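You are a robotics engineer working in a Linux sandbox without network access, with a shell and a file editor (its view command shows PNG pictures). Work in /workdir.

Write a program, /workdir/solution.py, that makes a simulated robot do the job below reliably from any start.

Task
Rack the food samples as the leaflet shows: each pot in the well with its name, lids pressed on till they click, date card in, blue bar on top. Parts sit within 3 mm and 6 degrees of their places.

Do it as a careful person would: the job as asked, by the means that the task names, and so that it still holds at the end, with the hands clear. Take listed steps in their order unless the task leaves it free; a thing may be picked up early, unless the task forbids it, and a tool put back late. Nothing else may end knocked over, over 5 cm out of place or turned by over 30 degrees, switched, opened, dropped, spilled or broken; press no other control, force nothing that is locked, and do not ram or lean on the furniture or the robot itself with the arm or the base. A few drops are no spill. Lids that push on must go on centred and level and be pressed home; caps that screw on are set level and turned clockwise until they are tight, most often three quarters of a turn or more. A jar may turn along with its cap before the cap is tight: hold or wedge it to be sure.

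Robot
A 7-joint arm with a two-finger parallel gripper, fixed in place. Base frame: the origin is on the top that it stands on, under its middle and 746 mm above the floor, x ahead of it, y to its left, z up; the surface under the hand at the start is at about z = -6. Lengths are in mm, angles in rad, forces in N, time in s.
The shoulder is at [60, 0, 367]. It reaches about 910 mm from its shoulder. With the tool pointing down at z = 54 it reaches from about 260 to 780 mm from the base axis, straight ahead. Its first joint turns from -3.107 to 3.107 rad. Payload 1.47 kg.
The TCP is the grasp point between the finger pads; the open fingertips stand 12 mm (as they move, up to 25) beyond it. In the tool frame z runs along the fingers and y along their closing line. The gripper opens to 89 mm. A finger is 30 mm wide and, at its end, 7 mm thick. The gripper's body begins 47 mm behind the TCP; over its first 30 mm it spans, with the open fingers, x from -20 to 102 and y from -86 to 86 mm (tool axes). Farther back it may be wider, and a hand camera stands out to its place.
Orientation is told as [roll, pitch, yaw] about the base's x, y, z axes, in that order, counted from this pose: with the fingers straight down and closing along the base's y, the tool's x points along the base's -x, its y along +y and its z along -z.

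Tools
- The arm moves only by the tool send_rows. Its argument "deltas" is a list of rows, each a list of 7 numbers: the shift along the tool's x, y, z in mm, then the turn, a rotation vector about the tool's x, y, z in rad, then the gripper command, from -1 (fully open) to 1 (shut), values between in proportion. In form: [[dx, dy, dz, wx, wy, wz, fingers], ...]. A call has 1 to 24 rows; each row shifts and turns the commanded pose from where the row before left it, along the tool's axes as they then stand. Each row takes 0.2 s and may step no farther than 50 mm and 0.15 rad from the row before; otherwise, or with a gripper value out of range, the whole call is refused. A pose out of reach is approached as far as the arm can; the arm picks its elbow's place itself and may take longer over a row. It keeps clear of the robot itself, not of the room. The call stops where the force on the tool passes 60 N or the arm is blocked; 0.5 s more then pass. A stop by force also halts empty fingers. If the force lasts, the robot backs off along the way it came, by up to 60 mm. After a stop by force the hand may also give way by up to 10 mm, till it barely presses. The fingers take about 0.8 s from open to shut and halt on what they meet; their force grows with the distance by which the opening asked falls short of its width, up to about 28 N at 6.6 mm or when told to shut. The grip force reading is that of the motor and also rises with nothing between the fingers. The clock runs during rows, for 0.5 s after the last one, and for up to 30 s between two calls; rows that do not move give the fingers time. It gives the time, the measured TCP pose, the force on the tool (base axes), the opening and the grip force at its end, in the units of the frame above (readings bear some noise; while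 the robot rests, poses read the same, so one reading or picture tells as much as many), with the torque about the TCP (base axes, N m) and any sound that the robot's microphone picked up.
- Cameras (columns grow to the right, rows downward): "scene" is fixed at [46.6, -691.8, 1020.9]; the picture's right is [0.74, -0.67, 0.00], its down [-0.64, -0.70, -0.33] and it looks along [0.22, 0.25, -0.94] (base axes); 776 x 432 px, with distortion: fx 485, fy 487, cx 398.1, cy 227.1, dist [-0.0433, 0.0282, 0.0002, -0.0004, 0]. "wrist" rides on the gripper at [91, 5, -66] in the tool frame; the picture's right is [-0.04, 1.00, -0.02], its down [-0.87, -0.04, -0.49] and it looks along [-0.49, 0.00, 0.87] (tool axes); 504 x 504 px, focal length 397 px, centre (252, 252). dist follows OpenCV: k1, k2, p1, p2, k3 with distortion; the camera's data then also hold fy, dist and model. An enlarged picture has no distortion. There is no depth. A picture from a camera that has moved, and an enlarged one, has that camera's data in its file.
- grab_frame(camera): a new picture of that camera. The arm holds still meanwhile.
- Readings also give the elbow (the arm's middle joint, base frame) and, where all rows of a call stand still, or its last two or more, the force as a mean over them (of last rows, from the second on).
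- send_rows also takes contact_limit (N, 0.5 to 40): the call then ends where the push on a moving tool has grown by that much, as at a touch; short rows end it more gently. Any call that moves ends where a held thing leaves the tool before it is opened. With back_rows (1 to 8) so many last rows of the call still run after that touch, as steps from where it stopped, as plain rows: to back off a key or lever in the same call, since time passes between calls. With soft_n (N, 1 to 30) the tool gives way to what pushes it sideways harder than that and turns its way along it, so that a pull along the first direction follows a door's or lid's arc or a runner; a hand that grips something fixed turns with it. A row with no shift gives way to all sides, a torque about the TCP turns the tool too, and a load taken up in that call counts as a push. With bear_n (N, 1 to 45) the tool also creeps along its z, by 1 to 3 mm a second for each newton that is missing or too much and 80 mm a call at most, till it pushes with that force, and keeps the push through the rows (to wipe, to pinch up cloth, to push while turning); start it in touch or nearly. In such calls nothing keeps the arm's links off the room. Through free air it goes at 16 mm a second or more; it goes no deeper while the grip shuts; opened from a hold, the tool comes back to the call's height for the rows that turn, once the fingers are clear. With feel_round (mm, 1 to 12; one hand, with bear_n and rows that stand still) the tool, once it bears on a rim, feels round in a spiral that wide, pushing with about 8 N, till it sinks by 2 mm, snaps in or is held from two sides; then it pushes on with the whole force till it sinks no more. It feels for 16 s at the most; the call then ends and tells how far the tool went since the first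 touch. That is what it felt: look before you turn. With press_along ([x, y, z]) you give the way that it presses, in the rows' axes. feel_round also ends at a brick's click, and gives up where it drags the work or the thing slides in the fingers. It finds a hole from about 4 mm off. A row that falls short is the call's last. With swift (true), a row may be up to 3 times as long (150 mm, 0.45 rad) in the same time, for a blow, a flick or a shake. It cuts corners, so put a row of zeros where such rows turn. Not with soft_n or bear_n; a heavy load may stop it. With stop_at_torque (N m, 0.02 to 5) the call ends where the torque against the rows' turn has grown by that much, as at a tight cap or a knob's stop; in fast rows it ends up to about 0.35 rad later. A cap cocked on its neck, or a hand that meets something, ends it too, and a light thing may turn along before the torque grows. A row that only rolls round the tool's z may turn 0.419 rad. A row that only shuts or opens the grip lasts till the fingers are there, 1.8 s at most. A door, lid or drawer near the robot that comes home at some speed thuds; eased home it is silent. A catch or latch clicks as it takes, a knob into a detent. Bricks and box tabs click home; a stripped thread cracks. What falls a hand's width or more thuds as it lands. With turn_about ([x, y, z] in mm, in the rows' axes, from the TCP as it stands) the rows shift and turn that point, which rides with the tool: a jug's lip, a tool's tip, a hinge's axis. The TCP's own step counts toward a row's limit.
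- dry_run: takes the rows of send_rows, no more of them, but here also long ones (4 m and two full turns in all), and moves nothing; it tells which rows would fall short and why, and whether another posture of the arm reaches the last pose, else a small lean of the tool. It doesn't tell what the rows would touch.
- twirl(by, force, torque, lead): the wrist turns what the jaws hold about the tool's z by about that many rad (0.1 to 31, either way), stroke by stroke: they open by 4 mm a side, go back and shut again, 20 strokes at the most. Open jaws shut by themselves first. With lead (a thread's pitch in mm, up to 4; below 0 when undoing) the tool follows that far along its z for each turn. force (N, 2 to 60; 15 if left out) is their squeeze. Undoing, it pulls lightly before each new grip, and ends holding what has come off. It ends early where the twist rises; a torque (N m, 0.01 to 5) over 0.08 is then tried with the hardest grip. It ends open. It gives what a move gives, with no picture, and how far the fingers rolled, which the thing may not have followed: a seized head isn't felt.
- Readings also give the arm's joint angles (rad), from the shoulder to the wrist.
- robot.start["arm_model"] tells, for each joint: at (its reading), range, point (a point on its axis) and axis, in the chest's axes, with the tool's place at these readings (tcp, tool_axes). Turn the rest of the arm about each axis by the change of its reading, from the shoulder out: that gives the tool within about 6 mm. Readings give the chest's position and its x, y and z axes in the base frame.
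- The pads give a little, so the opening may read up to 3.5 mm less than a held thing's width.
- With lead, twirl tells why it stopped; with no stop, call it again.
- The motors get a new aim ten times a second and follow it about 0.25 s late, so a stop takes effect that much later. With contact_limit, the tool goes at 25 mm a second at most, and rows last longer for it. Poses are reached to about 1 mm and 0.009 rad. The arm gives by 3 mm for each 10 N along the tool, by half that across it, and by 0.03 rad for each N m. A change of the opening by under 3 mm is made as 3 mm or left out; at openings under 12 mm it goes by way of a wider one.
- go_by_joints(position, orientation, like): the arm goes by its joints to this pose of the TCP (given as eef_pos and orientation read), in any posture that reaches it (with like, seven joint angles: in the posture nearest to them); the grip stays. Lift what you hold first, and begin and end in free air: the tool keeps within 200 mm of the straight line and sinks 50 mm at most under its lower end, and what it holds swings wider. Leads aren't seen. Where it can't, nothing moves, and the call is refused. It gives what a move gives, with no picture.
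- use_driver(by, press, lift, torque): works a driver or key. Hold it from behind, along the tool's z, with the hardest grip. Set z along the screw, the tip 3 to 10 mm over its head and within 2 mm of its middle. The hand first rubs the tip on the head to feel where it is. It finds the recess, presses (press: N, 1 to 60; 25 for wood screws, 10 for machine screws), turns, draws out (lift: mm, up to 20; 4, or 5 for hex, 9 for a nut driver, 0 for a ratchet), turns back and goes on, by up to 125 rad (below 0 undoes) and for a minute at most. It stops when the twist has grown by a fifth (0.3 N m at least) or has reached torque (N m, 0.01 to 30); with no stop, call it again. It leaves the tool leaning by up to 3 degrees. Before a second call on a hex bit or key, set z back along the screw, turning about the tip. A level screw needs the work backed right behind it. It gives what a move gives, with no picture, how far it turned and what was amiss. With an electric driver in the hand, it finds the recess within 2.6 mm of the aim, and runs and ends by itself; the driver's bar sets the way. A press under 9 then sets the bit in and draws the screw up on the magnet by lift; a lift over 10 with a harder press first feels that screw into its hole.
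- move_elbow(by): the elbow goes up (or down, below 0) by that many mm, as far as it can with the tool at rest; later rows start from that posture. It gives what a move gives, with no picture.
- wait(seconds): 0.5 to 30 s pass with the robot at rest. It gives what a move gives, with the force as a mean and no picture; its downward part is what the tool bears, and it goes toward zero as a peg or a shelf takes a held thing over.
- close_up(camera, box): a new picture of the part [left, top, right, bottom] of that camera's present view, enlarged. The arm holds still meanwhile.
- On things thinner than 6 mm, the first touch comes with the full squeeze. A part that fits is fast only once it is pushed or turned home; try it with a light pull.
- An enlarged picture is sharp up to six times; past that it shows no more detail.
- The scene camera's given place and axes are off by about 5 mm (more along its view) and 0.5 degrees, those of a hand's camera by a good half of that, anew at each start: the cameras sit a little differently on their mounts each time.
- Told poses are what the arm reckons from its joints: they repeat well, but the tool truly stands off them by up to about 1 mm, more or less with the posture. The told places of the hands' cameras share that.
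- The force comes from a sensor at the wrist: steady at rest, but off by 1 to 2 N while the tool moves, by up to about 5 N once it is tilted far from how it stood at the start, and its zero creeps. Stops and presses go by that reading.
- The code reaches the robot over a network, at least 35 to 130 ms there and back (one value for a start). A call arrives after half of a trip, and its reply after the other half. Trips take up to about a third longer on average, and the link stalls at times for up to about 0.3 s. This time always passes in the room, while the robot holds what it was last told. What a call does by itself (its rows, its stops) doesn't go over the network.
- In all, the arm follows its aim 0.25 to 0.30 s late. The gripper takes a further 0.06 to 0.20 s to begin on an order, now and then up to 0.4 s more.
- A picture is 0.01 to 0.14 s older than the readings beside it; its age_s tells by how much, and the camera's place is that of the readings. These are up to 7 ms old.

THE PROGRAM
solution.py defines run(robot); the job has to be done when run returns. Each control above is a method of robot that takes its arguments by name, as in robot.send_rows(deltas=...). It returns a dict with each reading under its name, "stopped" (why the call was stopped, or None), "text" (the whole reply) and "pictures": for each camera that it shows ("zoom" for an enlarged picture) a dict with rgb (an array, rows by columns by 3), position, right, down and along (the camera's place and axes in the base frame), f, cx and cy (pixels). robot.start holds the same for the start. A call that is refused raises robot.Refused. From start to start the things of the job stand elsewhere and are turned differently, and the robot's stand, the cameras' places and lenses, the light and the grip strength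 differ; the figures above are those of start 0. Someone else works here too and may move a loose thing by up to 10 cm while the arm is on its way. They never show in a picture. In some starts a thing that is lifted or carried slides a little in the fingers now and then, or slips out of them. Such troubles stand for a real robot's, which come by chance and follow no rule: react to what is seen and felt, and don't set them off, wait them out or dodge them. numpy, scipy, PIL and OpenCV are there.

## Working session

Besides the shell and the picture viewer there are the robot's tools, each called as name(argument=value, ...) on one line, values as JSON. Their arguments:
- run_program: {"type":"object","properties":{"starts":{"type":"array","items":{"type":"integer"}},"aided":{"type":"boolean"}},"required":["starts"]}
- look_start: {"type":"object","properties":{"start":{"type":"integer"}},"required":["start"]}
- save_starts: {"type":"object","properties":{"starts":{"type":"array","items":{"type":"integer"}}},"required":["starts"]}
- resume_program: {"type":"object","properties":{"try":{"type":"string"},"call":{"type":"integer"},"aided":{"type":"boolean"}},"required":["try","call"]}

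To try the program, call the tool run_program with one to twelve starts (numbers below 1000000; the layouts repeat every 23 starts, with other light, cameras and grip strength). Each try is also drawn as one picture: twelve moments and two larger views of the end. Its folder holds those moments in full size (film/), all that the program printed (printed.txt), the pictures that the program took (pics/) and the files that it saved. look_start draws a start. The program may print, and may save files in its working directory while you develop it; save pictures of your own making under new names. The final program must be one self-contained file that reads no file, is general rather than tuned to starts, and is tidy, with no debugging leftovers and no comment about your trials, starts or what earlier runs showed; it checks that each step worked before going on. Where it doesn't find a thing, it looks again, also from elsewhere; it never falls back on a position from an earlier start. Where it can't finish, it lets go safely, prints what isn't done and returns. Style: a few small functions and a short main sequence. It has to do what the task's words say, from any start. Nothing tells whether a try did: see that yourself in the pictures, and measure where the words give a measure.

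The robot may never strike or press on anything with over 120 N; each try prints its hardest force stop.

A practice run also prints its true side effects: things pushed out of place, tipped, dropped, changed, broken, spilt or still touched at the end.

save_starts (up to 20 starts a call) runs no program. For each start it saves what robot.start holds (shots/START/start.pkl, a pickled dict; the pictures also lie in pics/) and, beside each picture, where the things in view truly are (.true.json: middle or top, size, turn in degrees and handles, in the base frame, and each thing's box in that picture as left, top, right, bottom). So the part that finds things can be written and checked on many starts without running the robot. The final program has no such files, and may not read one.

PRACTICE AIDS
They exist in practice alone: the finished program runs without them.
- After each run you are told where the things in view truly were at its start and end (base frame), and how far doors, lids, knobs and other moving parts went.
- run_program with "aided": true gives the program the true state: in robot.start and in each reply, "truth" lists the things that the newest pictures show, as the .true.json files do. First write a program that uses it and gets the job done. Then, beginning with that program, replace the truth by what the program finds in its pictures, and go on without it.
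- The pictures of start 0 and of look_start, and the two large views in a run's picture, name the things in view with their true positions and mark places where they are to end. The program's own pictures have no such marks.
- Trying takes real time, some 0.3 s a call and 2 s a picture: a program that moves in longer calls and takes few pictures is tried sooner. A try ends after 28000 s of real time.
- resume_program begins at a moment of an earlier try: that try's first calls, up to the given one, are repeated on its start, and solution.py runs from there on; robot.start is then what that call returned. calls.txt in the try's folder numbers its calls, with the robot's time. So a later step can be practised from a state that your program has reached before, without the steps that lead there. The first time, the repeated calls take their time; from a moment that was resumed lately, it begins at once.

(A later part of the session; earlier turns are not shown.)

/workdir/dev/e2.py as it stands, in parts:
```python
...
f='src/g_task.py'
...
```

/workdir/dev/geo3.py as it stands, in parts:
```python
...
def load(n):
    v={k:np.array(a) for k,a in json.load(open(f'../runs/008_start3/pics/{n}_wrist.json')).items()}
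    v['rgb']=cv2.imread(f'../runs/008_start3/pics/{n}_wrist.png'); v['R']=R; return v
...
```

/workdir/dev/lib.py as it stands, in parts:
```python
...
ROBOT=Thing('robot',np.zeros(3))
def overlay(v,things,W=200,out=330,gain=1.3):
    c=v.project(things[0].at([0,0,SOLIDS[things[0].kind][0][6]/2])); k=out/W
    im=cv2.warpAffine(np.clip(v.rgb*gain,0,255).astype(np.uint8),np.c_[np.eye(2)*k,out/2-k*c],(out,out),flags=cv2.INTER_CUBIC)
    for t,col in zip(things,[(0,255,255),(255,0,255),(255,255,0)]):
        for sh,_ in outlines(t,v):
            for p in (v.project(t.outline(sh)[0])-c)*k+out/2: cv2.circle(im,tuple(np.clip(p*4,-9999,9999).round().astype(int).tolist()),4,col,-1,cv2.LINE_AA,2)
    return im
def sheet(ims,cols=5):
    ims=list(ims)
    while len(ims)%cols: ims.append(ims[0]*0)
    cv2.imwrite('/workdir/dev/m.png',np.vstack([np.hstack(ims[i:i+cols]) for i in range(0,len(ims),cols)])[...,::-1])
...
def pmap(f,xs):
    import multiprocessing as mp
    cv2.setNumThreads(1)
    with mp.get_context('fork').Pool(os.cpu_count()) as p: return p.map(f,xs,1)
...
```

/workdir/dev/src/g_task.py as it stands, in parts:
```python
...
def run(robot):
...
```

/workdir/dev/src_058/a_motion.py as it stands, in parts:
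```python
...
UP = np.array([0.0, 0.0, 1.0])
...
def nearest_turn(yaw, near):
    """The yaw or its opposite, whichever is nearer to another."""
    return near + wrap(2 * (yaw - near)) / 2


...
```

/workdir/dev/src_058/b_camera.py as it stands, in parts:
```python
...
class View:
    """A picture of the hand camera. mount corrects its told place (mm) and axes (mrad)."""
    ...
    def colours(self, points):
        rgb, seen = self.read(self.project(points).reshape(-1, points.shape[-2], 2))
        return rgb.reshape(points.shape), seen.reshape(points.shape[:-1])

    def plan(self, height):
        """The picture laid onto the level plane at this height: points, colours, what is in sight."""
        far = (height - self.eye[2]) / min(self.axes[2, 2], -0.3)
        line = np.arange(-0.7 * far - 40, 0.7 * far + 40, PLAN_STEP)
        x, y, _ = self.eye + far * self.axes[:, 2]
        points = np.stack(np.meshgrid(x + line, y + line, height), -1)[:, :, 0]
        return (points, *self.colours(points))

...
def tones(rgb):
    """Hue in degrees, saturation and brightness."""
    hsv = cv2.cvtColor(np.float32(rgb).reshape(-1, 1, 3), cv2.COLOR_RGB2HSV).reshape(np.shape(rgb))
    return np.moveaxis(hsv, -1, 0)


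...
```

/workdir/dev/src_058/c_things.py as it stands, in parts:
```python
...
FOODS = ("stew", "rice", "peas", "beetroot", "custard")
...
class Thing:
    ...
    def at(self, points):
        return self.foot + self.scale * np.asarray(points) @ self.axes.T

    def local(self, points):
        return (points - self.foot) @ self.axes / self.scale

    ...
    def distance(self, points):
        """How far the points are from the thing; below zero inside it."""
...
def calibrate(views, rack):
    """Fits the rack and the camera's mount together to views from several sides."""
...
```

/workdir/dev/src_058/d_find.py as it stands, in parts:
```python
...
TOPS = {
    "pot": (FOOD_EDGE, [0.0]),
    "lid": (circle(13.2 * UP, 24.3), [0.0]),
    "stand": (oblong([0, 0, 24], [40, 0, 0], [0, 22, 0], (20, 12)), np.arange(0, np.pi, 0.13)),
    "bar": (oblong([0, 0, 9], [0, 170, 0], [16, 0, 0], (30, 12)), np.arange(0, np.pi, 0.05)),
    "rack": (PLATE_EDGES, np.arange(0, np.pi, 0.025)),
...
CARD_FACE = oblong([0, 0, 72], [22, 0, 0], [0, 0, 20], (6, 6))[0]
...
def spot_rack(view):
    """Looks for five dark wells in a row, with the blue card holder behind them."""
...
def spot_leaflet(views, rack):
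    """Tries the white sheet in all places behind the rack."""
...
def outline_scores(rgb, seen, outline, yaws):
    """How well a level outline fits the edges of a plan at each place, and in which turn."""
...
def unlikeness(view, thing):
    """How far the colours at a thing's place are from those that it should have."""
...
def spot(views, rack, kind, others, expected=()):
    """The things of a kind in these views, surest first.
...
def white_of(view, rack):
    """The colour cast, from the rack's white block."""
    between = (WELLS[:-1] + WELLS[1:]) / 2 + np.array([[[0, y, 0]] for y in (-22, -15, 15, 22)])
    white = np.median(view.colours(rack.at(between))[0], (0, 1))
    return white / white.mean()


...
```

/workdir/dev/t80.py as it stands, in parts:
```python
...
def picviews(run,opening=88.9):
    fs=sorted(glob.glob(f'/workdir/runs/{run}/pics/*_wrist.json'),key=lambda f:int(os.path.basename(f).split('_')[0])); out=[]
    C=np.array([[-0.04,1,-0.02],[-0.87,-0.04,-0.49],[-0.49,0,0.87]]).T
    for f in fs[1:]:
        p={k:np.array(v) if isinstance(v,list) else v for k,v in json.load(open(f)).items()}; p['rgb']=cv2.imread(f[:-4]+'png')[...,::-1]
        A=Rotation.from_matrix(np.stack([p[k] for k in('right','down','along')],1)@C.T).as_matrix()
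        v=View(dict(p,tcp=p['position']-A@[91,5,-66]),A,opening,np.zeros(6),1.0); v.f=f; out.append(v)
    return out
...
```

View /tmp/order058.png

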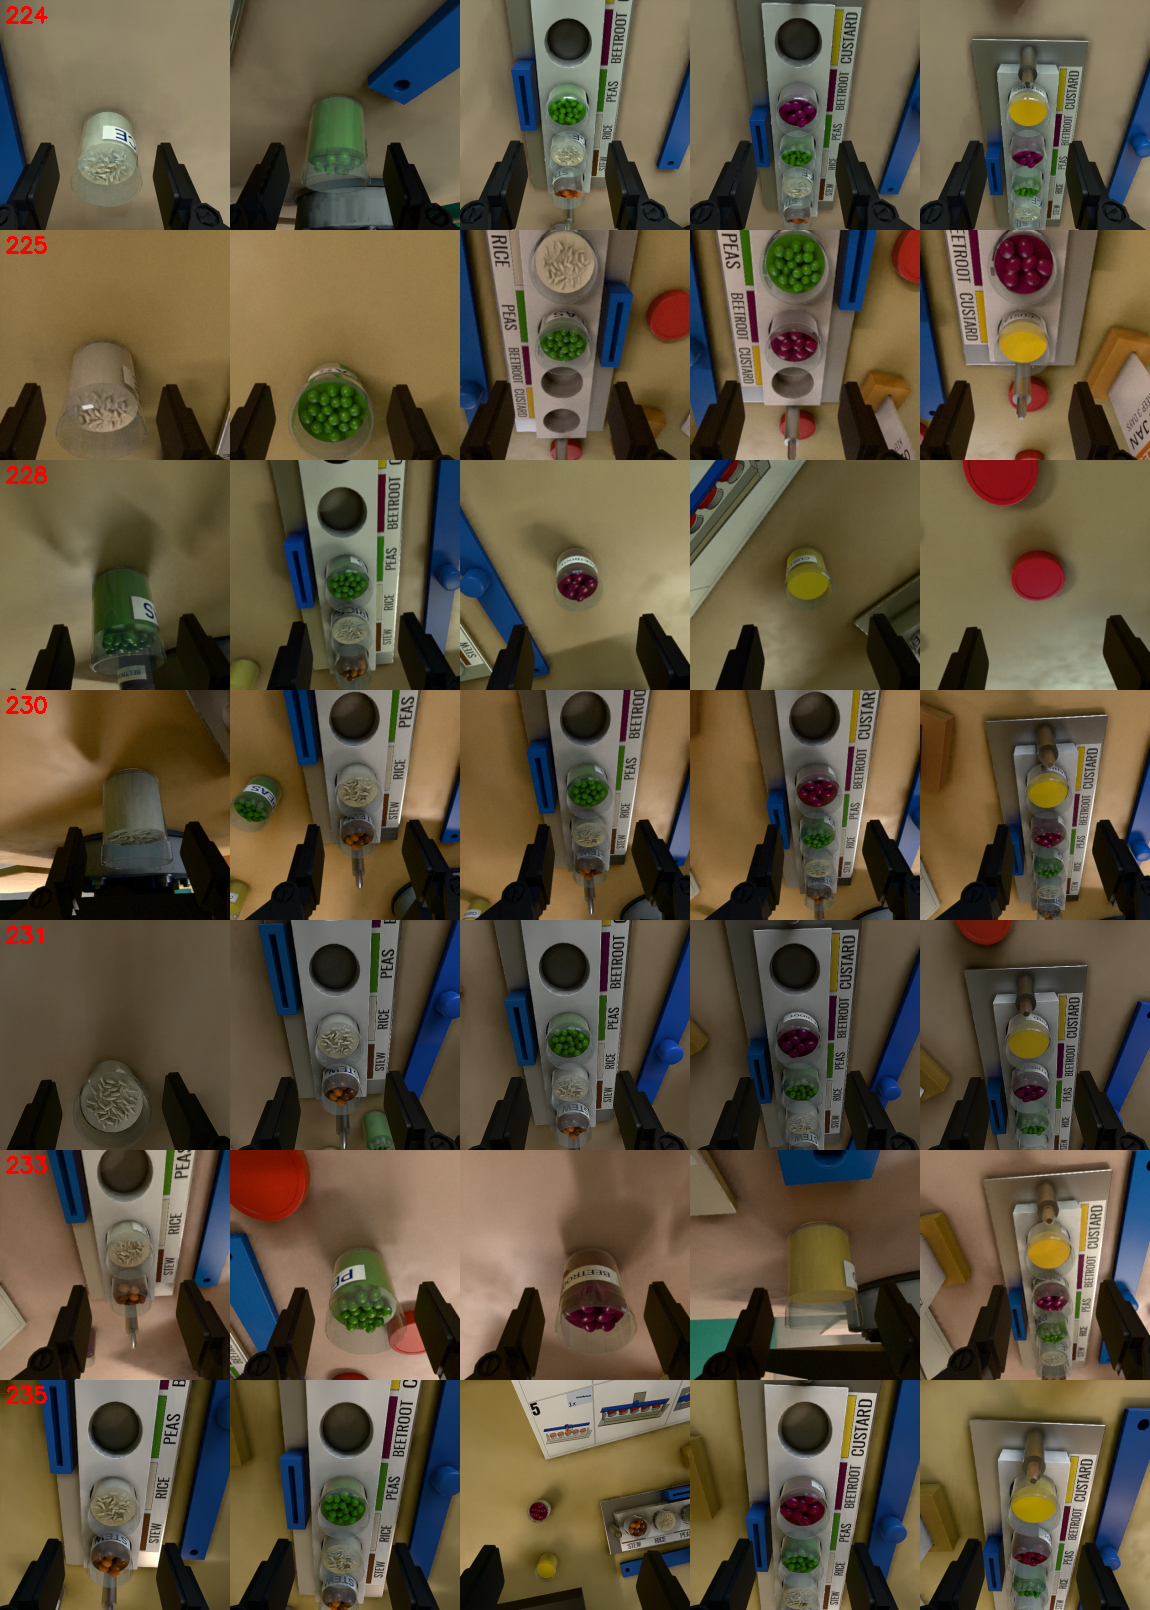

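```bash
cd /workdir/dev; cat t80.py | head -40; cat src/d_find.py; cat lib.py
```

```text
import lib,json
from lib import *
def picviews(run,opening=88.9):
    fs=sorted(glob.glob(f'/workdir/runs/{run}/pics/*_wrist.json'),key=lambda f:int(os.path.basename(f).split('_')[0])); out=[]
    C=np.array([[-0.04,1,-0.02],[-0.87,-0.04,-0.49],[-0.49,0,0.87]]).T
    for f in fs[1:]:
        p={k:np.array(v) if isinstance(v,list) else v for k,v in json.load(open(f)).items()}; p['rgb']=cv2.imread(f[:-4]+'png')[...,::-1]
        A=Rotation.from_matrix(np.stack([p[k] for k in('right','down','along')],1)@C.T).as_matrix()
        v=View(dict(p,tcp=p['position']-A@[91,5,-66]),A,opening,np.zeros(6),1.0); v.f=f; out.append(v)
    return out
if __name__=='__main__':
    V=picviews('048_start200')
    for i in (0,7):
        r=spot_rack(V[i]); print(r.foot,r.yaw,r.scale); vs=V[i+1:i+7]
        r,m,match=calibrate(vs,r); print(r.foot,np.degrees(r.yaw),r.scale,m,match)
        for v in vs:
            print([ (int(e[2].sum()),int(e[3].sum())) for sh,c in outlines(r,v)[:3] for e in [v.edges(r.outline(sh),1.5,c)]])
    sheet([draw(v,[r],k=1) for v in vs],3)


# ---------------------------------------------------------------- finding things

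# What a thing shows from above: the outline of its top, and the turns to try it in.
TOPS = {
    "pot": (FOOD_EDGE, [0.0]),
    "lid": (circle(13.2 * UP, 24.3), [0.0]),
    "stand": (oblong([0, 0, 24], [40, 0, 0], [0, 22, 0], (20, 12)), np.arange(0, np.pi, 0.13)),
    "bar": (oblong([0, 0, 9], [0, 170, 0], [16, 0, 0], (30, 12)), np.arange(0, np.pi, 0.05)),
    "rack": (PLATE_EDGES, np.arange(0, np.pi, 0.025)),
}
CARD_FACE = oblong([0, 0, 72], [22, 0, 0], [0, 0, 20], (6, 6))[0]
# The look of that top and its spread: hue, saturation, mottling, and brightness and redness against the table.
LOOKS = {
    "stew": ((24, 0.82, 0.45, -0.35, 0.15), (5, 0.12, 0.10, 0.25, 0.05)),
    "rice": ((43, 0.20, 0.12, 0.10, -0.07), (10, 0.07, 0.05, 0.25, 0.10)),
    "peas": ((95, 0.82, 0.35, -0.50, -0.15), (10, 0.18, 0.15, 0.35, 0.05)),
    "beetroot": ((-25, 0.78, 0.45, -0.55, 0.15), (12, 0.20, 0.25, 0.30, 0.05)),
    "custard": ((48, 0.90, 0.04, 0.38, 0.05), (5, 0.12, 0.05, 0.20, 0.15)),
    "lid": ((4, 0.90, 0.02, 0.33, 0.15), (8, 0.15, 0.06, 0.35, 0.05)),
    "stand": ((34, 0.72, 0.10, 0.00, 0.10), (9, 0.15, 0.40, 0.35, 0.15)),
    "bar": ((215, 0.88, 0.05, 0.25, -0.15), (8, 0.15, 0.20, 0.50, 0.05)),
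    "rack": ((0, 0.05, 0.30, 0.00, -0.10), (999, 0.15, 0.50, 0.80, 0.15)),
}
# What the score of a sighting and the match of the whole outline have to add up to.
SURE = 1.15


def mean_over(image, seen, kernel):
    """The mean of the visible part under a kernel, and the share that is visible."""
    kernel, seen = np.float32(kernel) / np.sum(kernel), np.float32(seen)
    share = cv2.filter2D(seen, -1, kernel, borderType=cv2.BORDER_CONSTANT)
    total = cv2.filter2D(np.float32(image) * seen, -1, kernel, borderType=cv2.BORDER_CONSTANT)
    return total / np.maximum(share, 1e-3), share


def ring(inner, outer):
    line = np.arange(-(outer // PLAN_STEP), outer // PLAN_STEP + 1) * PLAN_STEP
    radius = np.hypot(*np.meshgrid(line, line))
    return (radius >= inner) & (radius <= outer)


def peaks(score, least):
    """Places of the local maxima, best first."""
    places = np.argwhere((score > least) & (score == ndimage.maximum_filter(score, 15)))
    return sorted(map(tuple, places), key=lambda place: -score[place])[:80]


def spot_rack(view):
    """Looks for five dark wells in a row, with the blue card holder behind them."""
    points, rgb, seen = view.plan(BLOCK_TOP - 6)
    light = np.log(rgb.min(-1) + 20)
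    inside, share = mean_over(light, seen, ring(0, 15))
    hollow = (mean_over(light, seen, ring(23, 28))[0] - inside) * (share > 0.9)
    best, rack = 0.25, None
    for first, last in combinations(peaks(hollow, 0.25), 2):
        span = points[last] - points[first]
        scale = np.linalg.norm(span) / (4 * WELL_PITCH)
        row = hollow[tuple(np.linspace(first, last, 9).round().astype(int).T)]
        score = min(row[::2].min(), row[::2].min() - row[1::2].max())
        if not 0.8 < scale < 1.2 or score < best:
            continue
        for yaw in np.arctan2(span[1], span[0]) + np.array([0, np.pi]):
            guess = Thing("rack", points[first] + span / 2 - BLOCK_TOP * scale * UP, yaw, scale)
            red, _, blue = view.colours(guess.at(SLOT_EDGES[0]))[0].mean(0)
            if blue > 1.5 * red:
                best, rack = score, guess
    return rack


def spot_leaflet(views, rack):
    """Tries the white sheet in all places behind the rack."""
    grid = np.mgrid[-300:301:15, 60:380:10, -0.5:0.51:0.06].reshape(3, -1).T
    feet, axes_ = rack.at(grid * [1, 1, 0]), turn(rack.yaw + grid[:, 2], 0.0, -LEAFLET_LEAN)
    inner, outer = (feet[:, None] + rack.scale * (LEAFLET_EDGES[0] + off * LEAFLET_EDGES[2]) @ axes_.swapaxes(1, 2)
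                    for off in (-11, 11))
    score = np.zeros(len(grid))
    for view in views:
        (paper, seen), (ground, seen_too) = view.colours(inner), view.colours(outer)
        score += np.sum((ramp(tones(ground)[1], 0.1, 0.25) - ramp(tones(paper)[1], 0.1, 0.25)) * (seen & seen_too), 1)
    best = np.argmax(score)
    leaflet = Thing("leaflet", feet[best], rack.yaw + grid[best, 2], rack.scale, roll=-LEAFLET_LEAN)
    return refine(leaflet, views, (10, 10, 0, 0.05, 0, 0.02), (12, 8, 4))[0]


def slopes(rgb):
    """The edges of a picture, as complex numbers at twice the angle of their normals."""
    light = np.log(rgb + 15)
    return np.sum((cv2.Sobel(light, -1, 1, 0) + 1j * cv2.Sobel(light, -1, 0, 1)) ** 2, -1)


def outline_scores(rgb, seen, outline, yaws):
    """How well a level outline fits the edges of a plan at each place, and in which turn."""
    slope = slopes(rgb)
    slope *= ndimage.binary_erosion(seen) / (np.abs(slope) + 0.15)
    half = int(np.linalg.norm(outline[0, :, :2], axis=1).max() / PLAN_STEP) + 1
    slope = np.pad(np.dstack([slope.real, slope.imag]).astype(np.float32), [(half, half), (half, half), (0, 0)])
    scores = []
    for yaw in yaws:
        points, _, outward = outline @ turn(yaw).T
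        columns, rows = np.round(points[:, :2].T / PLAN_STEP).astype(int) + half
        kernel = np.zeros((2 * half + 1, 2 * half + 1, 2), np.float32)
        np.add.at(kernel, (rows, columns), way(2 * np.arctan2(outward[:, 1], outward[:, 0]))[:, :2] / len(rows))
        scores.append(cv2.matchTemplate(slope, kernel, cv2.TM_CCORR))
    return np.max(scores, 0), np.take(yaws, np.argmax(scores, 0))


def unlikeness(view, thing):
    """How far the colours at a thing's place are from those that it should have."""
    points, _, outward = TOPS[thing.kind][0]
    inside = view.colours(thing.at(np.vstack([points - depth * outward for depth in (4, 7, 11)])))[0] + 1
    table = np.median(view.colours(thing.at(points + 14 * outward))[0], 0) + 1
    colour = inside.mean(0) if thing.kind == "pot" else np.median(inside, 0)
    hue, saturation, value = tones(colour)
    usual, spread = np.array(LOOKS[thing.name])
    redness = np.clip(np.log(colour[0] / colour[1] * table[1] / table[0]), -0.15, 0.15)
    off = [hue, saturation, inside.mean(1).std() / inside.mean(), np.log(value / table.max()), redness] - usual
    off[0] = (off[0] + 180) % 360 - 180
    paper = tones(np.median(view.colours(thing.at(CARD_FACE))[0], 0))[1] if thing.kind == "stand" else 0.0
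    return np.sum((off / spread) ** 2) + (max(paper - 0.18, 0) / 0.05) ** 2


def sightings(view, rack, kind, others):
    """Scored guesses at things of this kind that stand on the table, in plain sight and on no known thing."""
    outline, yaws = TOPS[kind]
    height = rack.scale * outline[0, 0, 2]
    points, rgb, seen = view.plan(rack.foot[2] + height)
    scores, turns = outline_scores(rgb, seen, outline * rack.scale, yaws)
    for place, name in product(peaks(scores, 0.36), FOODS if kind == "pot" else [kind]):
        thing = Thing(name, points[place] - height * UP, nearest_turn(turns[place], rack.yaw), rack.scale)
        score, top = scores[place] - 0.03 * unlikeness(view, thing), thing.at(outline[0])
        if (score > 0.28 and view.colours(top)[1].mean() > (0.7 if kind in ("bar", "rack") else 0.5)
                and all(other.distance(np.linspace(top.mean(0), view.eye, 80)).min() > 4 for other in others)):
            yield score, thing


def best_first(pair):
    return -pair[0]


def spot(views, rack, kind, others, expected=()):
    """The things of a kind in these views, surest first.

    others are known things, which may hide them; expected are more guesses to try, each with its score.
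    """
    pairs = [*expected, *(pair for view in views for pair in sightings(view, rack, kind, others))]
    guesses, found, things = [], [], []
    for score, guess in sorted(pairs, key=best_first):
        if all(other.name != guess.name or np.linalg.norm(other.at(SLOT) - guess.at(SLOT)) > 8 for other in guesses):
            hiding = others + (rack.contents_at(guess) + [guess]) * (kind == "rack")
            thing, match = best_fit(guess, views, (8, 8, 0, 0.15 * guess.has_sides), (10, 6, 3, 1.5), hiding)
            thing.score = (round(float(score), 2), round(float(match), 2))  # DEV
            guesses.append(guess)
            found.append((score + match, thing))
    for score, thing in sorted(found, key=best_first):
        if score > SURE and all(other.distance(thing.foot) > 10 for other in things):
            things.append(thing)
    return things


def is_hollow(view, lid):
    """Whether a lid shows the broad shade of its inner wall, and so lies upside down."""
    *inner, rim = (view.colours(lid.at(circle(13.2 * UP, radius)[0]))[0][:, 0] for radius in (17.0, 19.0, 22.8))
    L("  -> hollow", _f(np.percentile(np.max(inner, 0) / rim, [10, 25, 50]), 2))  # DEV
    return np.percentile(np.max(inner, 0) / rim, 25) < 0.74


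def white_of(view, rack):
    """The colour cast, from the rack's white block."""
    between = (WELLS[:-1] + WELLS[1:]) / 2 + np.array([[[0, y, 0]] for y in (-22, -15, 15, 22)])
    white = np.median(view.colours(rack.at(between))[0], (0, 1))
    return white / white.mean()


def read_strips(views, rack, white):
    """The food that each well is for, by the colour strip at its name."""
    view = min(views, key=lambda view: max(rack.local(view.eye)[1], -30) - 99 * view.colours(rack.at(STRIPS))[1].sum())
    points = STRIPS[:, None] + np.linspace(-20, 20, 9)[:, None] * [1, 0, 0]
    hue, saturation, _ = tones(np.median(view.colours(rack.at(points))[0], 1) / white)
    usual = np.array([LOOKS[food][0] for food in FOODS])
    apart = tint(hue, saturation)[:, None] - tint(*usual.T[:2])
    return [FOODS[i] for i in linear_sum_assignment(np.abs(apart) ** 2)[1]]
import glob, pickle, time, sys, os
exec(''.join(open(f).read() for f in sorted(glob.glob('/workdir/dev/src/*.py'))))
np.set_printoptions(suppress=True, precision=2, linewidth=200)
def mkview(p, mount=np.zeros(6), white=1.0):
    v = View(dict(p, tcp=p['at']), p['axes'], p['opening'], mount, white); v.tag = p.get('tag'); return v
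def datasets(pat='01[01]_*'):
    for f in sorted(glob.glob(f'/workdir/runs/{pat}/views.pkl')):
        yield (f.split('/')[-2],) + pickle.load(open(f, 'rb'))
def calibrated():
    cal=pickle.load(open('/workdir/dev/cal.pkl','rb'))
    for name,pics,known in datasets():
        foot,yaw,s,m=cal[name]; rack=Thing('rack',foot,yaw,s); w=white_of(mkview(pics[1],m),rack)
        yield name,[mkview(p,m,w) for p in pics],known,rack
ROBOT=Thing('robot',np.zeros(3))
def overlay(v,things,W=200,out=330,gain=1.3):
    c=v.project(things[0].at([0,0,SOLIDS[things[0].kind][0][6]/2])); k=out/W
    im=cv2.warpAffine(np.clip(v.rgb*gain,0,255).astype(np.uint8),np.c_[np.eye(2)*k,out/2-k*c],(out,out),flags=cv2.INTER_CUBIC)
    for t,col in zip(things,[(0,255,255),(255,0,255),(255,255,0)]):
        for sh,_ in outlines(t,v):
            for p in (v.project(t.outline(sh)[0])-c)*k+out/2: cv2.circle(im,tuple(np.clip(p*4,-9999,9999).round().astype(int).tolist()),4,col,-1,cv2.LINE_AA,2)
    return im
def sheet(ims,cols=5):
    ims=list(ims)
    while len(ims)%cols: ims.append(ims[0]*0)
    cv2.imwrite('/workdir/dev/m.png',np.vstack([np.hstack(ims[i:i+cols]) for i in range(0,len(ims),cols)])[...,::-1])
def looks(run):
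    out=[]
    for p in pickle.load(open(f'/workdir/runs/{run}/looks.pkl','rb')):
        p['rgb']=cv2.imdecode(p['png'],1); v=mkview(p,p['mount'],p['white']); v.p=p
        v.things=[Thing(**t) for t in p['things']]; v.load=p['load'] and Thing(**p['load']); v.rack=next((t for t in v.things if t.name=='rack'),None); out.append(v)
    return out
def true_of(v,t):
    key={'card':'date'}.get(t.name,t.name); h=max(b[6] for b in SOLIDS[t.kind])/2
    u=min((u for u in v.p['truth'] if key in u['name']),key=lambda u:np.linalg.norm(t.at([0,0,h])-u['centre']))
    return Thing(t.name,np.array(u['centre'])-h*t.scale*UP,t.yaw,t.scale),u
def draw(v,things,hid=(),k=2,gain=1.4):
    im=cv2.resize(np.clip(v.rgb*gain,0,255).astype(np.uint8),None,fx=k,fy=k,interpolation=cv2.INTER_CUBIC)
    for t,col in zip(things,[(0,255,255),(255,0,255),(255,255,0)]):
        for sh,_ in outlines(t,v):
            P=t.at(sh[0]); P=P[in_sight(P,v,hid)]
            for p in (v.project(P)+.5)*k-.5: cv2.circle(im,tuple(np.clip(p*4,-9999,9999).round().astype(int).tolist()),7,col,-1,cv2.LINE_AA,2)
    return im
def surveys(pat='*'):
    """names of all recorded surveys"""
    return [f.split('/')[-2] for f in sorted(glob.glob(f'/workdir/runs/{pat}/looks.pkl'))]
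def survey_of(run):
    L=looks(run); i=([i for i,v in enumerate(L) if len(v.things)>14]+[len(L)])[0]
    T={}
    for v in L[:i]:
        for u in v.p['truth']: T[(u['name'],*u['centre'])]=u
    V=[v for v in L[:i] if v.rack][:6]
    return V,V[0].rack,list(T.values())
def off(t,T):
    return min((np.linalg.norm(t.foot[:2]-u['centre'][:2]) for u in T if {'card':'date'}.get(t.name,t.name) in u['name']),default=999)
def pmap(f,xs):
    import multiprocessing as mp
    cv2.setNumThreads(1)
    with mp.get_context('fork').Pool(os.cpu_count()) as p: return p.map(f,xs,1)
def close_looks(run,kinds,mark='take '):
    """(index, view, thing, true foot) for the look before each take"""
    ls=open(f'/workdir/runs/{run}/log.txt').read().split('\n'); Ls=None
    for i,l in enumerate(ls):
        if not l.startswith(mark): continue
        j=i-1
        while not ls[j].startswith('    look') and not ls[j].startswith('    #'): j-=1
        name=l.split()[1]; name={'card':'stand'}.get(name,name)
        if not ls[j].startswith('    look') or ('pot' if name in FOODS else name) not in kinds: continue
        Ls=Ls or looks(run); k=int(ls[j].split()[1]); v=Ls[k]
        t=min((t for t in v.things if t.name==name),key=lambda t:np.linalg.norm(t.foot-v.p['at']))
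        if t.pitch or not any(name in u["name"] for u in v.p["truth"]): continue
        yield k,v,t,np.r_[true_of(v,t)[0].foot[:2],t.foot[2]]
```

```bash
cd /workdir/runs; python3 - <<'E'
import glob,cv2,numpy as np
F=sorted(glob.glob('058_start227/pics/*wrist*.png')); print(len(F),F[0])
def t(f,s=280):
    im=cv2.resize(cv2.imread(f),(s,s),interpolation=cv2.INTER_AREA); cv2.putText(im,f[9:12]+' '+f.split('/')[-1][:3],(5,22),0,0.6,(0,0,255),2); return im
G=sorted(glob.glob('058_start228/pics/*wrist*.png'))
T=[t(f) for f in F[0:27]]+[t(G[34])]
cv2.imwrite('/tmp/s227.png',np.vstack([np.hstack(T[i:i+7]) for i in range(0,28,7)]))
E
```

```text
91 058_start227/pics/000_wrist.png
```

View /tmp/s227.png

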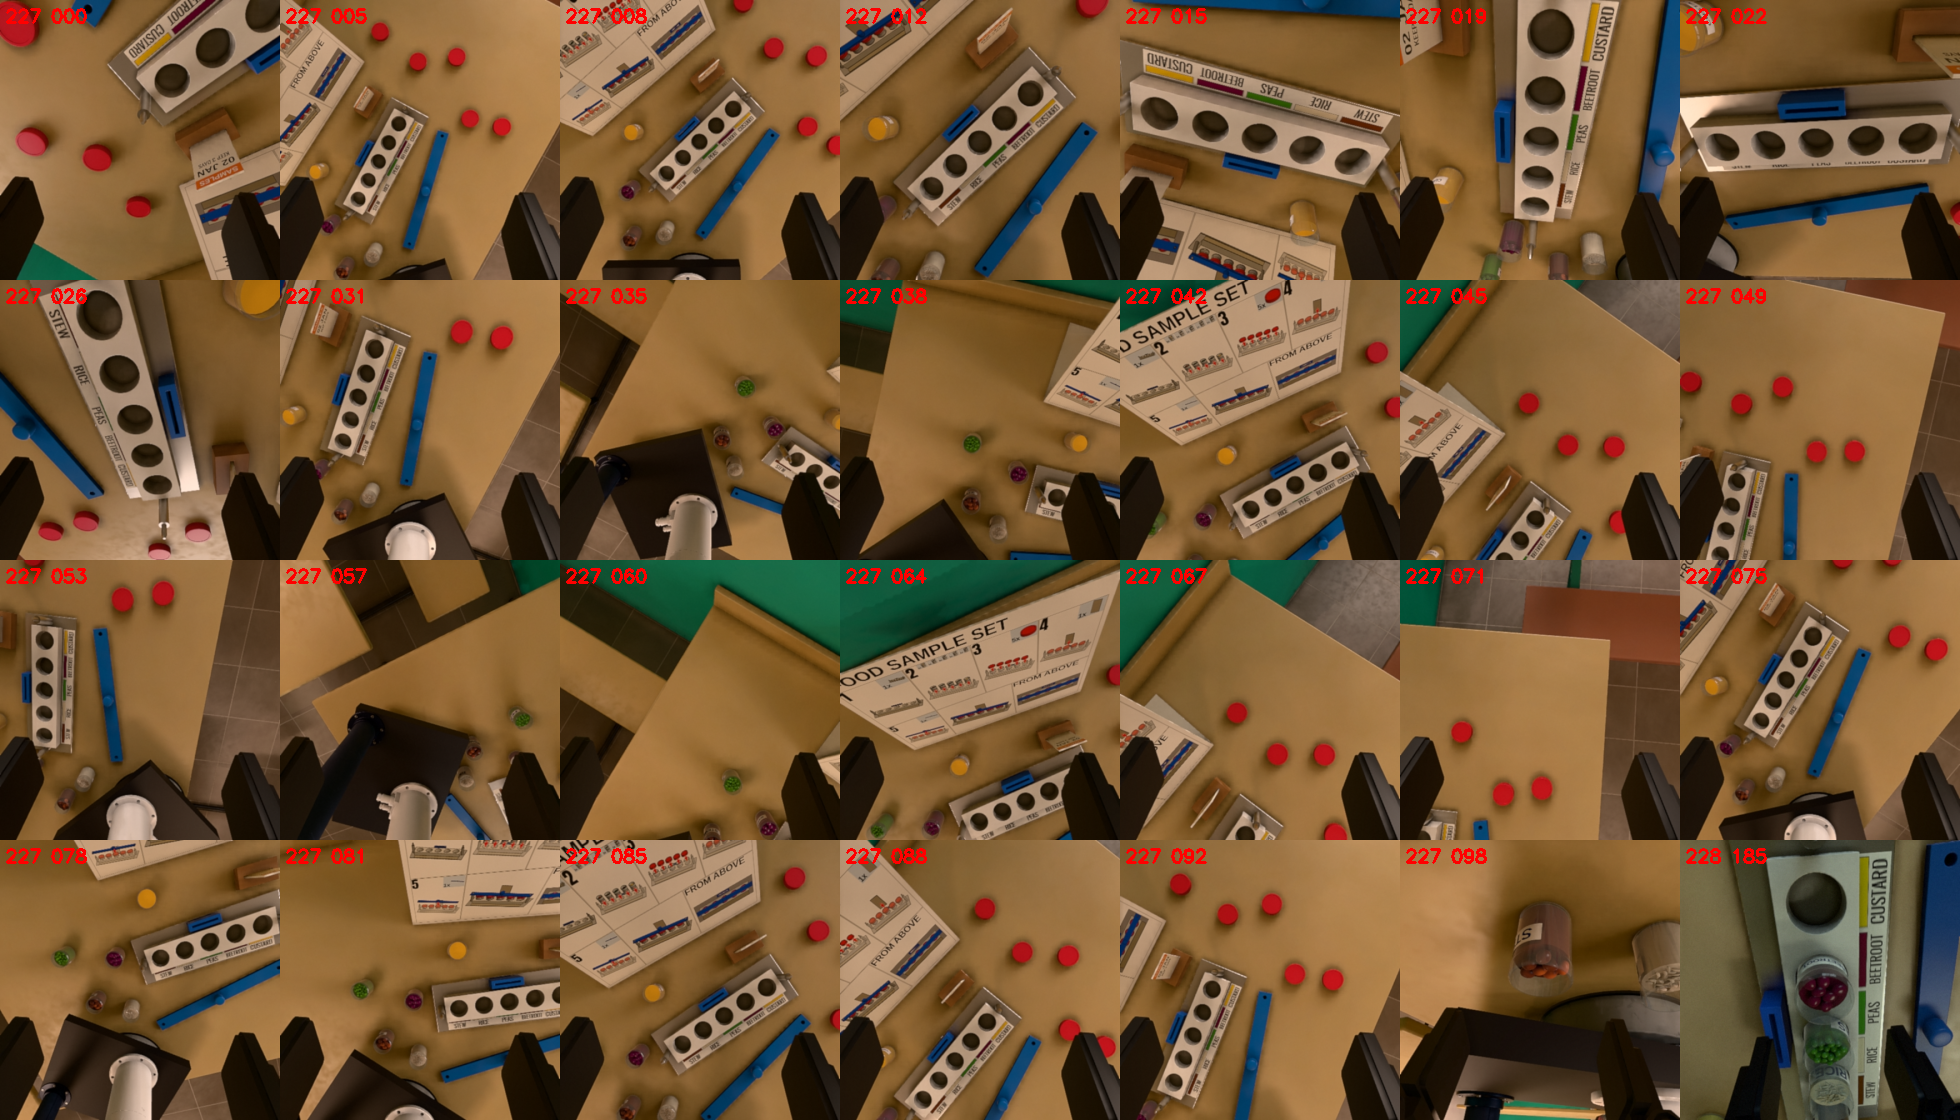

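```bash
cd /workdir/dev; cat > t90.py <<'E'
# survey margins in unaided runs
import lib
from lib import *
from t80 import picviews
def setup(run):
    V=picviews(run); L=[l.split() for l in open(f'/workdir/runs/{run}/calls.txt') if l.strip()]
    for i in range(len(V)):
        r=spot_rack(V[i])
        if r is not None:
            r,m,match=calibrate(V[i+1:i+7],r)
            if match>.85: break
    w=white_of(V[i+2],r)
    return V,i+7,r,m,w
def remount(V,m,w):
    import json
    C=np.array([[-0.04,1,-0.02],[-0.87,-0.04,-0.49],[-0.49,0,0.87]]).T; out=[]
    for v in V:
        f=v.f; p={k:np.array(x) if isinstance(x,list) else x for k,x in json.load(open(f)).items()}; p['rgb']=cv2.imread(f[:-4]+'png')[...,::-1]
        A=Rotation.from_matrix(np.stack([p[k] for k in('right','down','along')],1)@C.T).as_matrix()
        u=View(dict(p,tcp=p['position']-A@[91,5,-66]),A,88.9,m,w); u.f=f; out.append(u)
    return out
def one(run):
    V,i,r,m,w=setup(run); V=remount(V[i:i+6],m,w); lf=spot_leaflet(V,r); T=[ROBOT,r,lf,Thing('wall',lf.foot,lf.yaw)]; out={}
    lib.SURE=0.8
    for k in('lid','bar','pot','stand'):
        for t in spot(V,r,k,T):
            out.setdefault(t.name,[]).append(t.score)
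            if sum(t.score)>1.15: T.append(t)
    return run,w.round(2),' '.join(f"{k[:4]}:"+('/'.join(f'{a:.2f}+{b:.2f}' for a,b in out.get(k,[])[4*(k=='lid'):][:2]) or 'NONE') for k in (*FOODS,'lid','bar','stand'))
if __name__=='__main__':
    for r in pmap(one,[os.path.basename(d) for p in sys.argv[1:] for d in sorted(glob.glob('/workdir/runs/'+p))]): print(r[0][-3:],*r[1:])
E
time python3 t90.py '058_*' '052_*'; sed -n 1,75p src/b_camera.py
```

```text
224 [0.99 1.05 0.96] stew:0.71+0.85 rice:0.68+0.92/0.38+0.69 peas:0.80+0.82 beet:0.92+0.85 cust:0.94+0.86 lid:0.93+0.96 bar:0.92+0.87 stan:0.59+0.95
225 [1.1  0.99 0.91] stew:0.87+0.81 rice:0.89+0.94/0.32+0.66 peas:0.91+0.82 beet:0.93+0.78 cust:0.96+0.86 lid:0.83+0.92 bar:0.96+0.83 stan:0.68+0.91
226 [1.15 1.   0.85] stew:0.89+0.85 rice:0.64+0.95/0.34+0.61 peas:0.74+0.83 beet:0.95+0.86/0.31+0.58 cust:0.86+0.93 lid:0.91+1.00 bar:0.92+0.90 stan:0.57+0.88
227 [1.18 0.99 0.83] stew:0.73+0.94 rice:0.67+0.97/0.46+0.66 peas:0.90+0.76 beet:0.88+0.82/0.29+0.60 cust:0.89+0.88/0.29+0.69 lid:0.95+0.96 bar:0.93+0.90 stan:NONE
228 [1.01 1.07 0.92] stew:0.89+0.74 rice:0.85+0.91/0.29+0.60 peas:0.86+0.82 beet:0.55+0.76/0.35+0.67 cust:0.88+0.90 lid:0.94+0.96 bar:0.94+0.87 stan:0.56+0.98
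229 [1.04 1.01 0.94] stew:0.78+0.91 rice:0.88+0.94/0.29+0.67 peas:0.94+0.83 beet:0.88+0.86 cust:0.86+0.89 lid:0.92+0.79 bar:0.94+0.83 stan:0.43+0.87
230 [1.04 1.01 0.95] stew:0.85+0.85 rice:0.60+0.87/0.34+0.74 peas:0.93+0.82 beet:0.92+0.71/0.30+0.67 cust:0.83+0.78 lid:0.90+0.82 bar:0.93+0.88 stan:0.39+0.87/0.36+0.44
231 [1.   1.01 0.98] stew:0.96+0.79 rice:0.77+0.93/0.31+0.59 peas:0.84+0.88 beet:0.85+0.77/0.37+0.47 cust:0.93+0.84 lid:NONE bar:0.92+0.91 stan:0.69+0.96
232 [1.06 1.01 0.93] stew:0.66+0.91 rice:0.85+0.96 peas:0.94+0.93 beet:0.86+0.85 cust:0.82+0.94/0.30+0.53 lid:0.87+1.00 bar:0.94+0.90 stan:0.50+0.94
233 [1.09 1.01 0.9 ] stew:0.93+0.75 rice:0.88+0.90/0.29+0.60 peas:0.76+0.74 beet:0.93+0.79 cust:0.82+0.84 lid:0.93+0.96 bar:0.93+0.91 stan:0.66+0.92
234 [1.01 0.97 1.02] stew:0.55+0.89 rice:0.86+0.87 peas:0.93+0.83 beet:0.95+0.81/0.32+0.61 cust:0.94+0.95 lid:0.84+1.00 bar:0.89+0.90 stan:0.67+0.87/0.41+0.48
235 [1.04 1.   0.95] stew:0.90+0.78 rice:0.64+0.81/0.28+0.61 peas:0.94+0.84 beet:0.92+0.85/0.28+0.58 cust:0.89+0.77 lid:0.92+1.00 bar:0.95+0.91 stan:0.52+0.90/0.51+0.58
212 [1.03 1.04 0.93] stew:0.90+0.74 rice:0.72+0.96/0.37+0.60 peas:0.95+0.82 beet:0.90+0.90 cust:0.87+0.96 lid:0.95+0.87 bar:0.96+0.94 stan:0.64+0.93/0.45+0.48
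213 [1.05 1.02 0.93] stew:0.90+0.79 rice:0.91+0.96/0.34+0.60 peas:0.96+0.73 beet:0.75+0.99/0.38+0.57 cust:0.88+0.87 lid:0.94+0.89 bar:0.94+0.87 stan:0.45+0.93/0.35+0.49
214 [1.02 1.04 0.94] stew:0.94+0.72 rice:0.70+0.89/0.32+0.55 peas:0.91+0.55 beet:0.86+0.75 cust:0.94+0.82 lid:0.93+0.92 bar:0.91+0.82 stan:0.58+0.88
215 [0.99 0.96 1.04] stew:0.87+0.80 rice:0.71+0.93/0.30+0.69 peas:0.81+0.85 beet:0.91+0.77 cust:0.85+0.89 lid:0.96+1.00 bar:0.97+0.88 stan:0.67+0.89/0.39+0.53
216 [0.99 1.03 0.98] stew:0.91+0.78 rice:0.72+0.84/0.36+0.53 peas:0.96+0.78 beet:0.94+0.72/0.32+0.70 cust:0.91+0.75 lid:0.86+0.94 bar:0.96+0.86 stan:0.70+0.92
217 [1.04 1.01 0.95] stew:0.84+0.76 rice:0.74+0.91/0.32+0.54 peas:0.93+0.74 beet:0.75+0.94 cust:0.86+0.78 lid:0.91+0.94 bar:0.93+0.91 stan:0.72+0.91
218 [1.03 0.98 0.99] stew:0.91+0.77 rice:0.67+0.96/0.31+0.57 peas:0.93+0.73 beet:0.91+0.82 cust:0.95+0.84 lid:0.89+0.95 bar:0.88+0.89 stan:0.65+0.89
219 [1.09 0.99 0.92] stew:0.80+0.79 rice:0.85+0.92/0.35+0.62 peas:0.90+0.69 beet:0.87+0.80 cust:0.93+0.95 lid:0.89+1.00 bar:0.94+0.87 stan:0.66+0.88
220 [1.03 1.04 0.93] stew:0.84+0.72 rice:0.90+0.95/0.40+0.57 peas:0.95+0.86 beet:0.82+0.93 cust:0.83+0.95 lid:0.89+0.92 bar:0.92+0.90 stan:0.53+0.95
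221 [1.05 1.02 0.93] stew:0.83+0.79 rice:0.86+0.92/0.31+0.59 peas:0.83+0.87 beet:0.58+0.92 cust:0.88+0.89 lid:0.90+0.99 bar:0.91+0.94 stan:0.64+0.90/0.46+0.48
222 [1.1  1.03 0.87] stew:0.87+0.78 rice:0.84+0.93/0.29+0.64 peas:0.92+0.87 beet:0.89+0.89 cust:0.91+0.84 lid:0.94+1.00 bar:0.97+0.91 stan:0.49+0.92/0.39+0.54
223 [1.06 1.   0.94] stew:0.85+0.78 rice:0.67+0.86/0.31+0.71 peas:0.89+0.82 beet:0.92+0.77 cust:0.93+0.90 lid:0.87+0.98 bar:0.91+0.89 stan:0.77+0.85/0.45+0.76

# ---------------------------------------------------------------- pictures

PLAN_STEP = 2.0


def fingertip(opening):
    """How far the fingertips stand beyond the TCP; they swing on links of 55 mm."""
    return np.sqrt(55.0 ** 2 - (opening / 2 - 9) ** 2) - 30


def ramp(value, low, high):
    return np.clip((value - low) / (high - low), 0, 1)


class View:
    """A picture of the hand camera. mount corrects its told place (mm) and axes (mrad)."""

    def __init__(self, picture, tool_axes, opening, mount, white):
        self.picture, self.tool_axes = picture, tool_axes
        self.rgb = np.float32(picture["rgb"] / white)
        self.remount(mount)
        self.clear = self.beside_fingers(opening)

    def remount(self, mount):
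        told = np.stack([self.picture[key] for key in ("right", "down", "along")], 1)
        self.eye = self.picture["position"] + self.tool_axes @ mount[:3]
        self.axes = told @ Rotation.from_rotvec(mount[3:] / 1000).as_matrix()

    def beside_fingers(self, opening):
        mask = np.ones(self.rgb.shape[:2], np.uint8)
        for side in (-1, 1):
            corners = [(x, side * (opening / 2 + y), fingertip(opening) - back) for x in (-18, 18)
                       for y, back in ((-2, -3), (10, -3), (-2, 55), (40, 55))]
            pixels = self.project(self.picture["tcp"] + corners @ self.tool_axes.T)
            cv2.fillConvexPoly(mask, cv2.convexHull(pixels.astype(np.int32)), 0)
        return mask

    def project(self, points):
        local = (points - self.eye) @ self.axes
        middle = np.array([self.picture["cx"], self.picture["cy"]]) - 0.5
        return middle + self.picture["f"] * local[..., :2] / np.maximum(local[..., 2:], 1.0)

    def magnification(self, point):
        return self.picture["f"] / np.linalg.norm(point - self.eye)

    def ground(self, height):
        """The point of the level plane at this height that each pixel looks at."""
        rows, columns = np.indices(self.clear.shape) + 0.5
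        cx, cy, f = (self.picture[key] for key in ("cx", "cy", "f"))
        rays = np.dstack([columns - cx, rows - cy, 0 * rows + f]) @ self.axes.T
        return self.eye + rays * (height - self.eye[2]) / np.minimum(rays[..., 2:], -1)

    def sample(self, image, points):
        """The values of a map over the picture where it shows these points."""
        return ndimage.map_coordinates(np.float32(image), np.moveaxis(self.project(points), -1, 0)[::-1], order=1)

    def read(self, pixels):
        """The colours at a table of pixels, and which of them are in plain sight."""
        pixels = np.clip(pixels, -9, 9999).astype(np.float32)
        return (cv2.remap(self.rgb, pixels, None, cv2.INTER_LINEAR, borderMode=cv2.BORDER_REPLICATE),
                cv2.remap(self.clear, pixels, None, cv2.INTER_NEAREST) > 0)

    def colours(self, points):
        rgb, seen = self.read(self.project(points).reshape(-1, points.shape[-2], 2))
        return rgb.reshape(points.shape), seen.reshape(points.shape[:-1])

    def plan(self, height):
        """The picture laid onto the level plane at this height: points, colours, what is in sight."""
        far = (height - self.eye[2]) / min(self.axes[2, 2], -0.3)
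        line = np.arange(-0.7 * far - 40, 0.7 * far + 40, PLAN_STEP)
        x, y, _ = self.eye + far * self.axes[:, 2]
        points = np.stack(np.meshgrid(x + line, y + line, height), -1)[:, :, 0]
        return (points, *self.colours(points))

real	5m14.258s
user	10m13.260s
sys	0m2.348s
```

```bash
cd /workdir/dev; cat > t91.py <<'E'
# stand: components of the sighting score
import lib
from lib import *
from t90 import *
TR={'058_start227':(616,-63,-51),'058_start230':(409,-460,-103),'058_start229':(443,-296,-170),'058_start232':(319,-550,-94)}
def one(run):
    V,i,r,m,w=setup(run); V=remount(V[i:i+(18 if '227' in run else 6)],m,w); x,y,a=TR[run]; out=[]; ims=[]
    t=Thing('stand',np.r_[x,y,r.foot[2]],np.radians(a),r.scale); lf=spot_leaflet(V[:6],r); T=[ROBOT,r,lf,Thing('wall',lf.foot,lf.yaw)]
    for k,v in enumerate(V):
        top=t.at(TOPS['stand'][0][0])
        if v.colours(top)[1].mean()<.5: continue
        pts,rgb,seen=v.plan(r.foot[2]+24*r.scale); sc,tu=outline_scores(rgb,seen,TOPS['stand'][0]*r.scale,TOPS['stand'][1])
        near=np.linalg.norm(pts[...,:2]-[x,y],axis=-1)<14; pl=np.unravel_index(np.argmax(sc*near),sc.shape)
        g=Thing('stand',pts[pl]-24*r.scale*UP,nearest_turn(tu[pl],r.yaw),r.scale)
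        P,_,O=TOPS['stand'][0]; ins=v.colours(g.at(np.vstack([P-d*O for d in(4,7,11)])))[0]+1; tab=np.median(v.colours(g.at(P+14*O))[0],0)+1; c=np.median(ins,0)
        out.append(f"{run[-3:]} {k} sc {sc[pl]:.2f} off {t.local(g.foot)[:2].round()} unl {unlikeness(v,g):.1f} hs {tones(c)[0]:.0f} {tones(c)[1]:.2f} mot {ins.mean(1).std()/ins.mean():.2f} br {np.log(c.max()/tab.max()):.2f} paper {tones(np.median(v.colours(g.at(CARD_FACE))[0],0))[1]:.2f} vis {min(o.distance(np.linspace(top.mean(0),v.eye,80)).min() for o in T):.0f}")
        ims.append(overlay(v,[g],100,220))
    return out,ims
R=pmap(one,list(TR))
for o,_ in R: print(*o,sep='\n')
sheet(sum([i for _,i in R],[]),8)
E
time python3 t91.py
```

```text
227 0 sc 0.59 off [2. 1.] unl 1.1 hs 34 0.72 mot 0.42 br -0.15 paper 0.21 vis 53
227 3 sc 0.60 off [1. 1.] unl 46.1 hs 34 0.74 mot 0.37 br -0.02 paper 0.52 vis 53
227 4 sc 0.55 off [-0. 10.] unl 152.6 hs 35 0.74 mot 0.46 br -0.05 paper 0.80 vis 53
227 5 sc 0.39 off [1. 3.] unl 30.1 hs 60 0.24 mot 0.69 br -0.89 paper 0.11 vis 53
227 6 sc 0.46 off [  3. -12.] unl 6.2 hs 37 0.79 mot 0.26 br -0.10 paper 0.30 vis 52
227 9 sc 0.53 off [-1. 12.] unl 84.2 hs 36 0.73 mot 0.23 br -0.25 paper 0.64 vis 53
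227 10 sc 0.48 off [-0.  1.] unl 62.2 hs 35 0.79 mot 0.28 br -0.08 paper 0.57 vis 53
227 12 sc 0.73 off [2. 1.] unl 1.0 hs 33 0.71 mot 0.39 br -0.10 paper 0.21 vis 53
227 13 sc 0.62 off [ 2. -1.] unl 40.2 hs 32 0.68 mot 0.24 br -0.06 paper 0.50 vis 53
227 15 sc 0.54 off [ 1. -1.] unl 49.2 hs 33 0.76 mot 0.23 br -0.06 paper 0.53 vis 53
227 16 sc 0.47 off [2. 2.] unl 68.8 hs 34 0.79 mot 0.28 br -0.11 paper 0.59 vis 53
227 17 sc 0.55 off [2. 1.] unl 0.9 hs 33 0.72 mot 0.42 br -0.11 paper 0.17 vis 53
230 0 sc 0.49 off [ -3. -12.] unl 2.7 hs 33 0.80 mot 0.25 br -0.39 paper 0.23 vis 60
230 3 sc 0.57 off [ 0. -8.] unl 148.2 hs 31 0.71 mot 0.35 br -0.21 paper 0.79 vis 60
230 4 sc 0.39 off [ 0. 12.] unl 152.9 hs 34 0.72 mot 0.41 br -0.12 paper 0.80 vis 60
229 0 sc 0.45 off [-1.  0.] unl 0.6 hs 35 0.70 mot 0.38 br 0.04 paper 0.09 vis 44
229 2 sc 0.46 off [-0. -1.] unl 4.5 hs 34 0.69 mot 0.32 br 0.13 paper 0.28 vis 44
229 3 sc 0.68 off [-0. -0.] unl 10.7 hs 36 0.75 mot 0.34 br -0.10 paper 0.34 vis 44
229 4 sc 0.57 off [ 3. -1.] unl 12.4 hs 35 0.71 mot 0.30 br -0.08 paper 0.35 vis 44
229 5 sc 0.55 off [ -2. -13.] unl 1.1 hs 38 0.70 mot 0.28 br -0.27 paper 0.13 vis 44
232 2 sc 0.57 off [ 0. -0.] unl 128.5 hs 37 0.87 mot 0.28 br 0.08 paper 0.74 vis 63
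232 3 sc 0.57 off [1. 1.] unl 2.5 hs 37 0.86 mot 0.47 br 0.05 paper 0.21 vis 63
real	0m14.614s
user	0m27.038s
sys	0m0.713s
```

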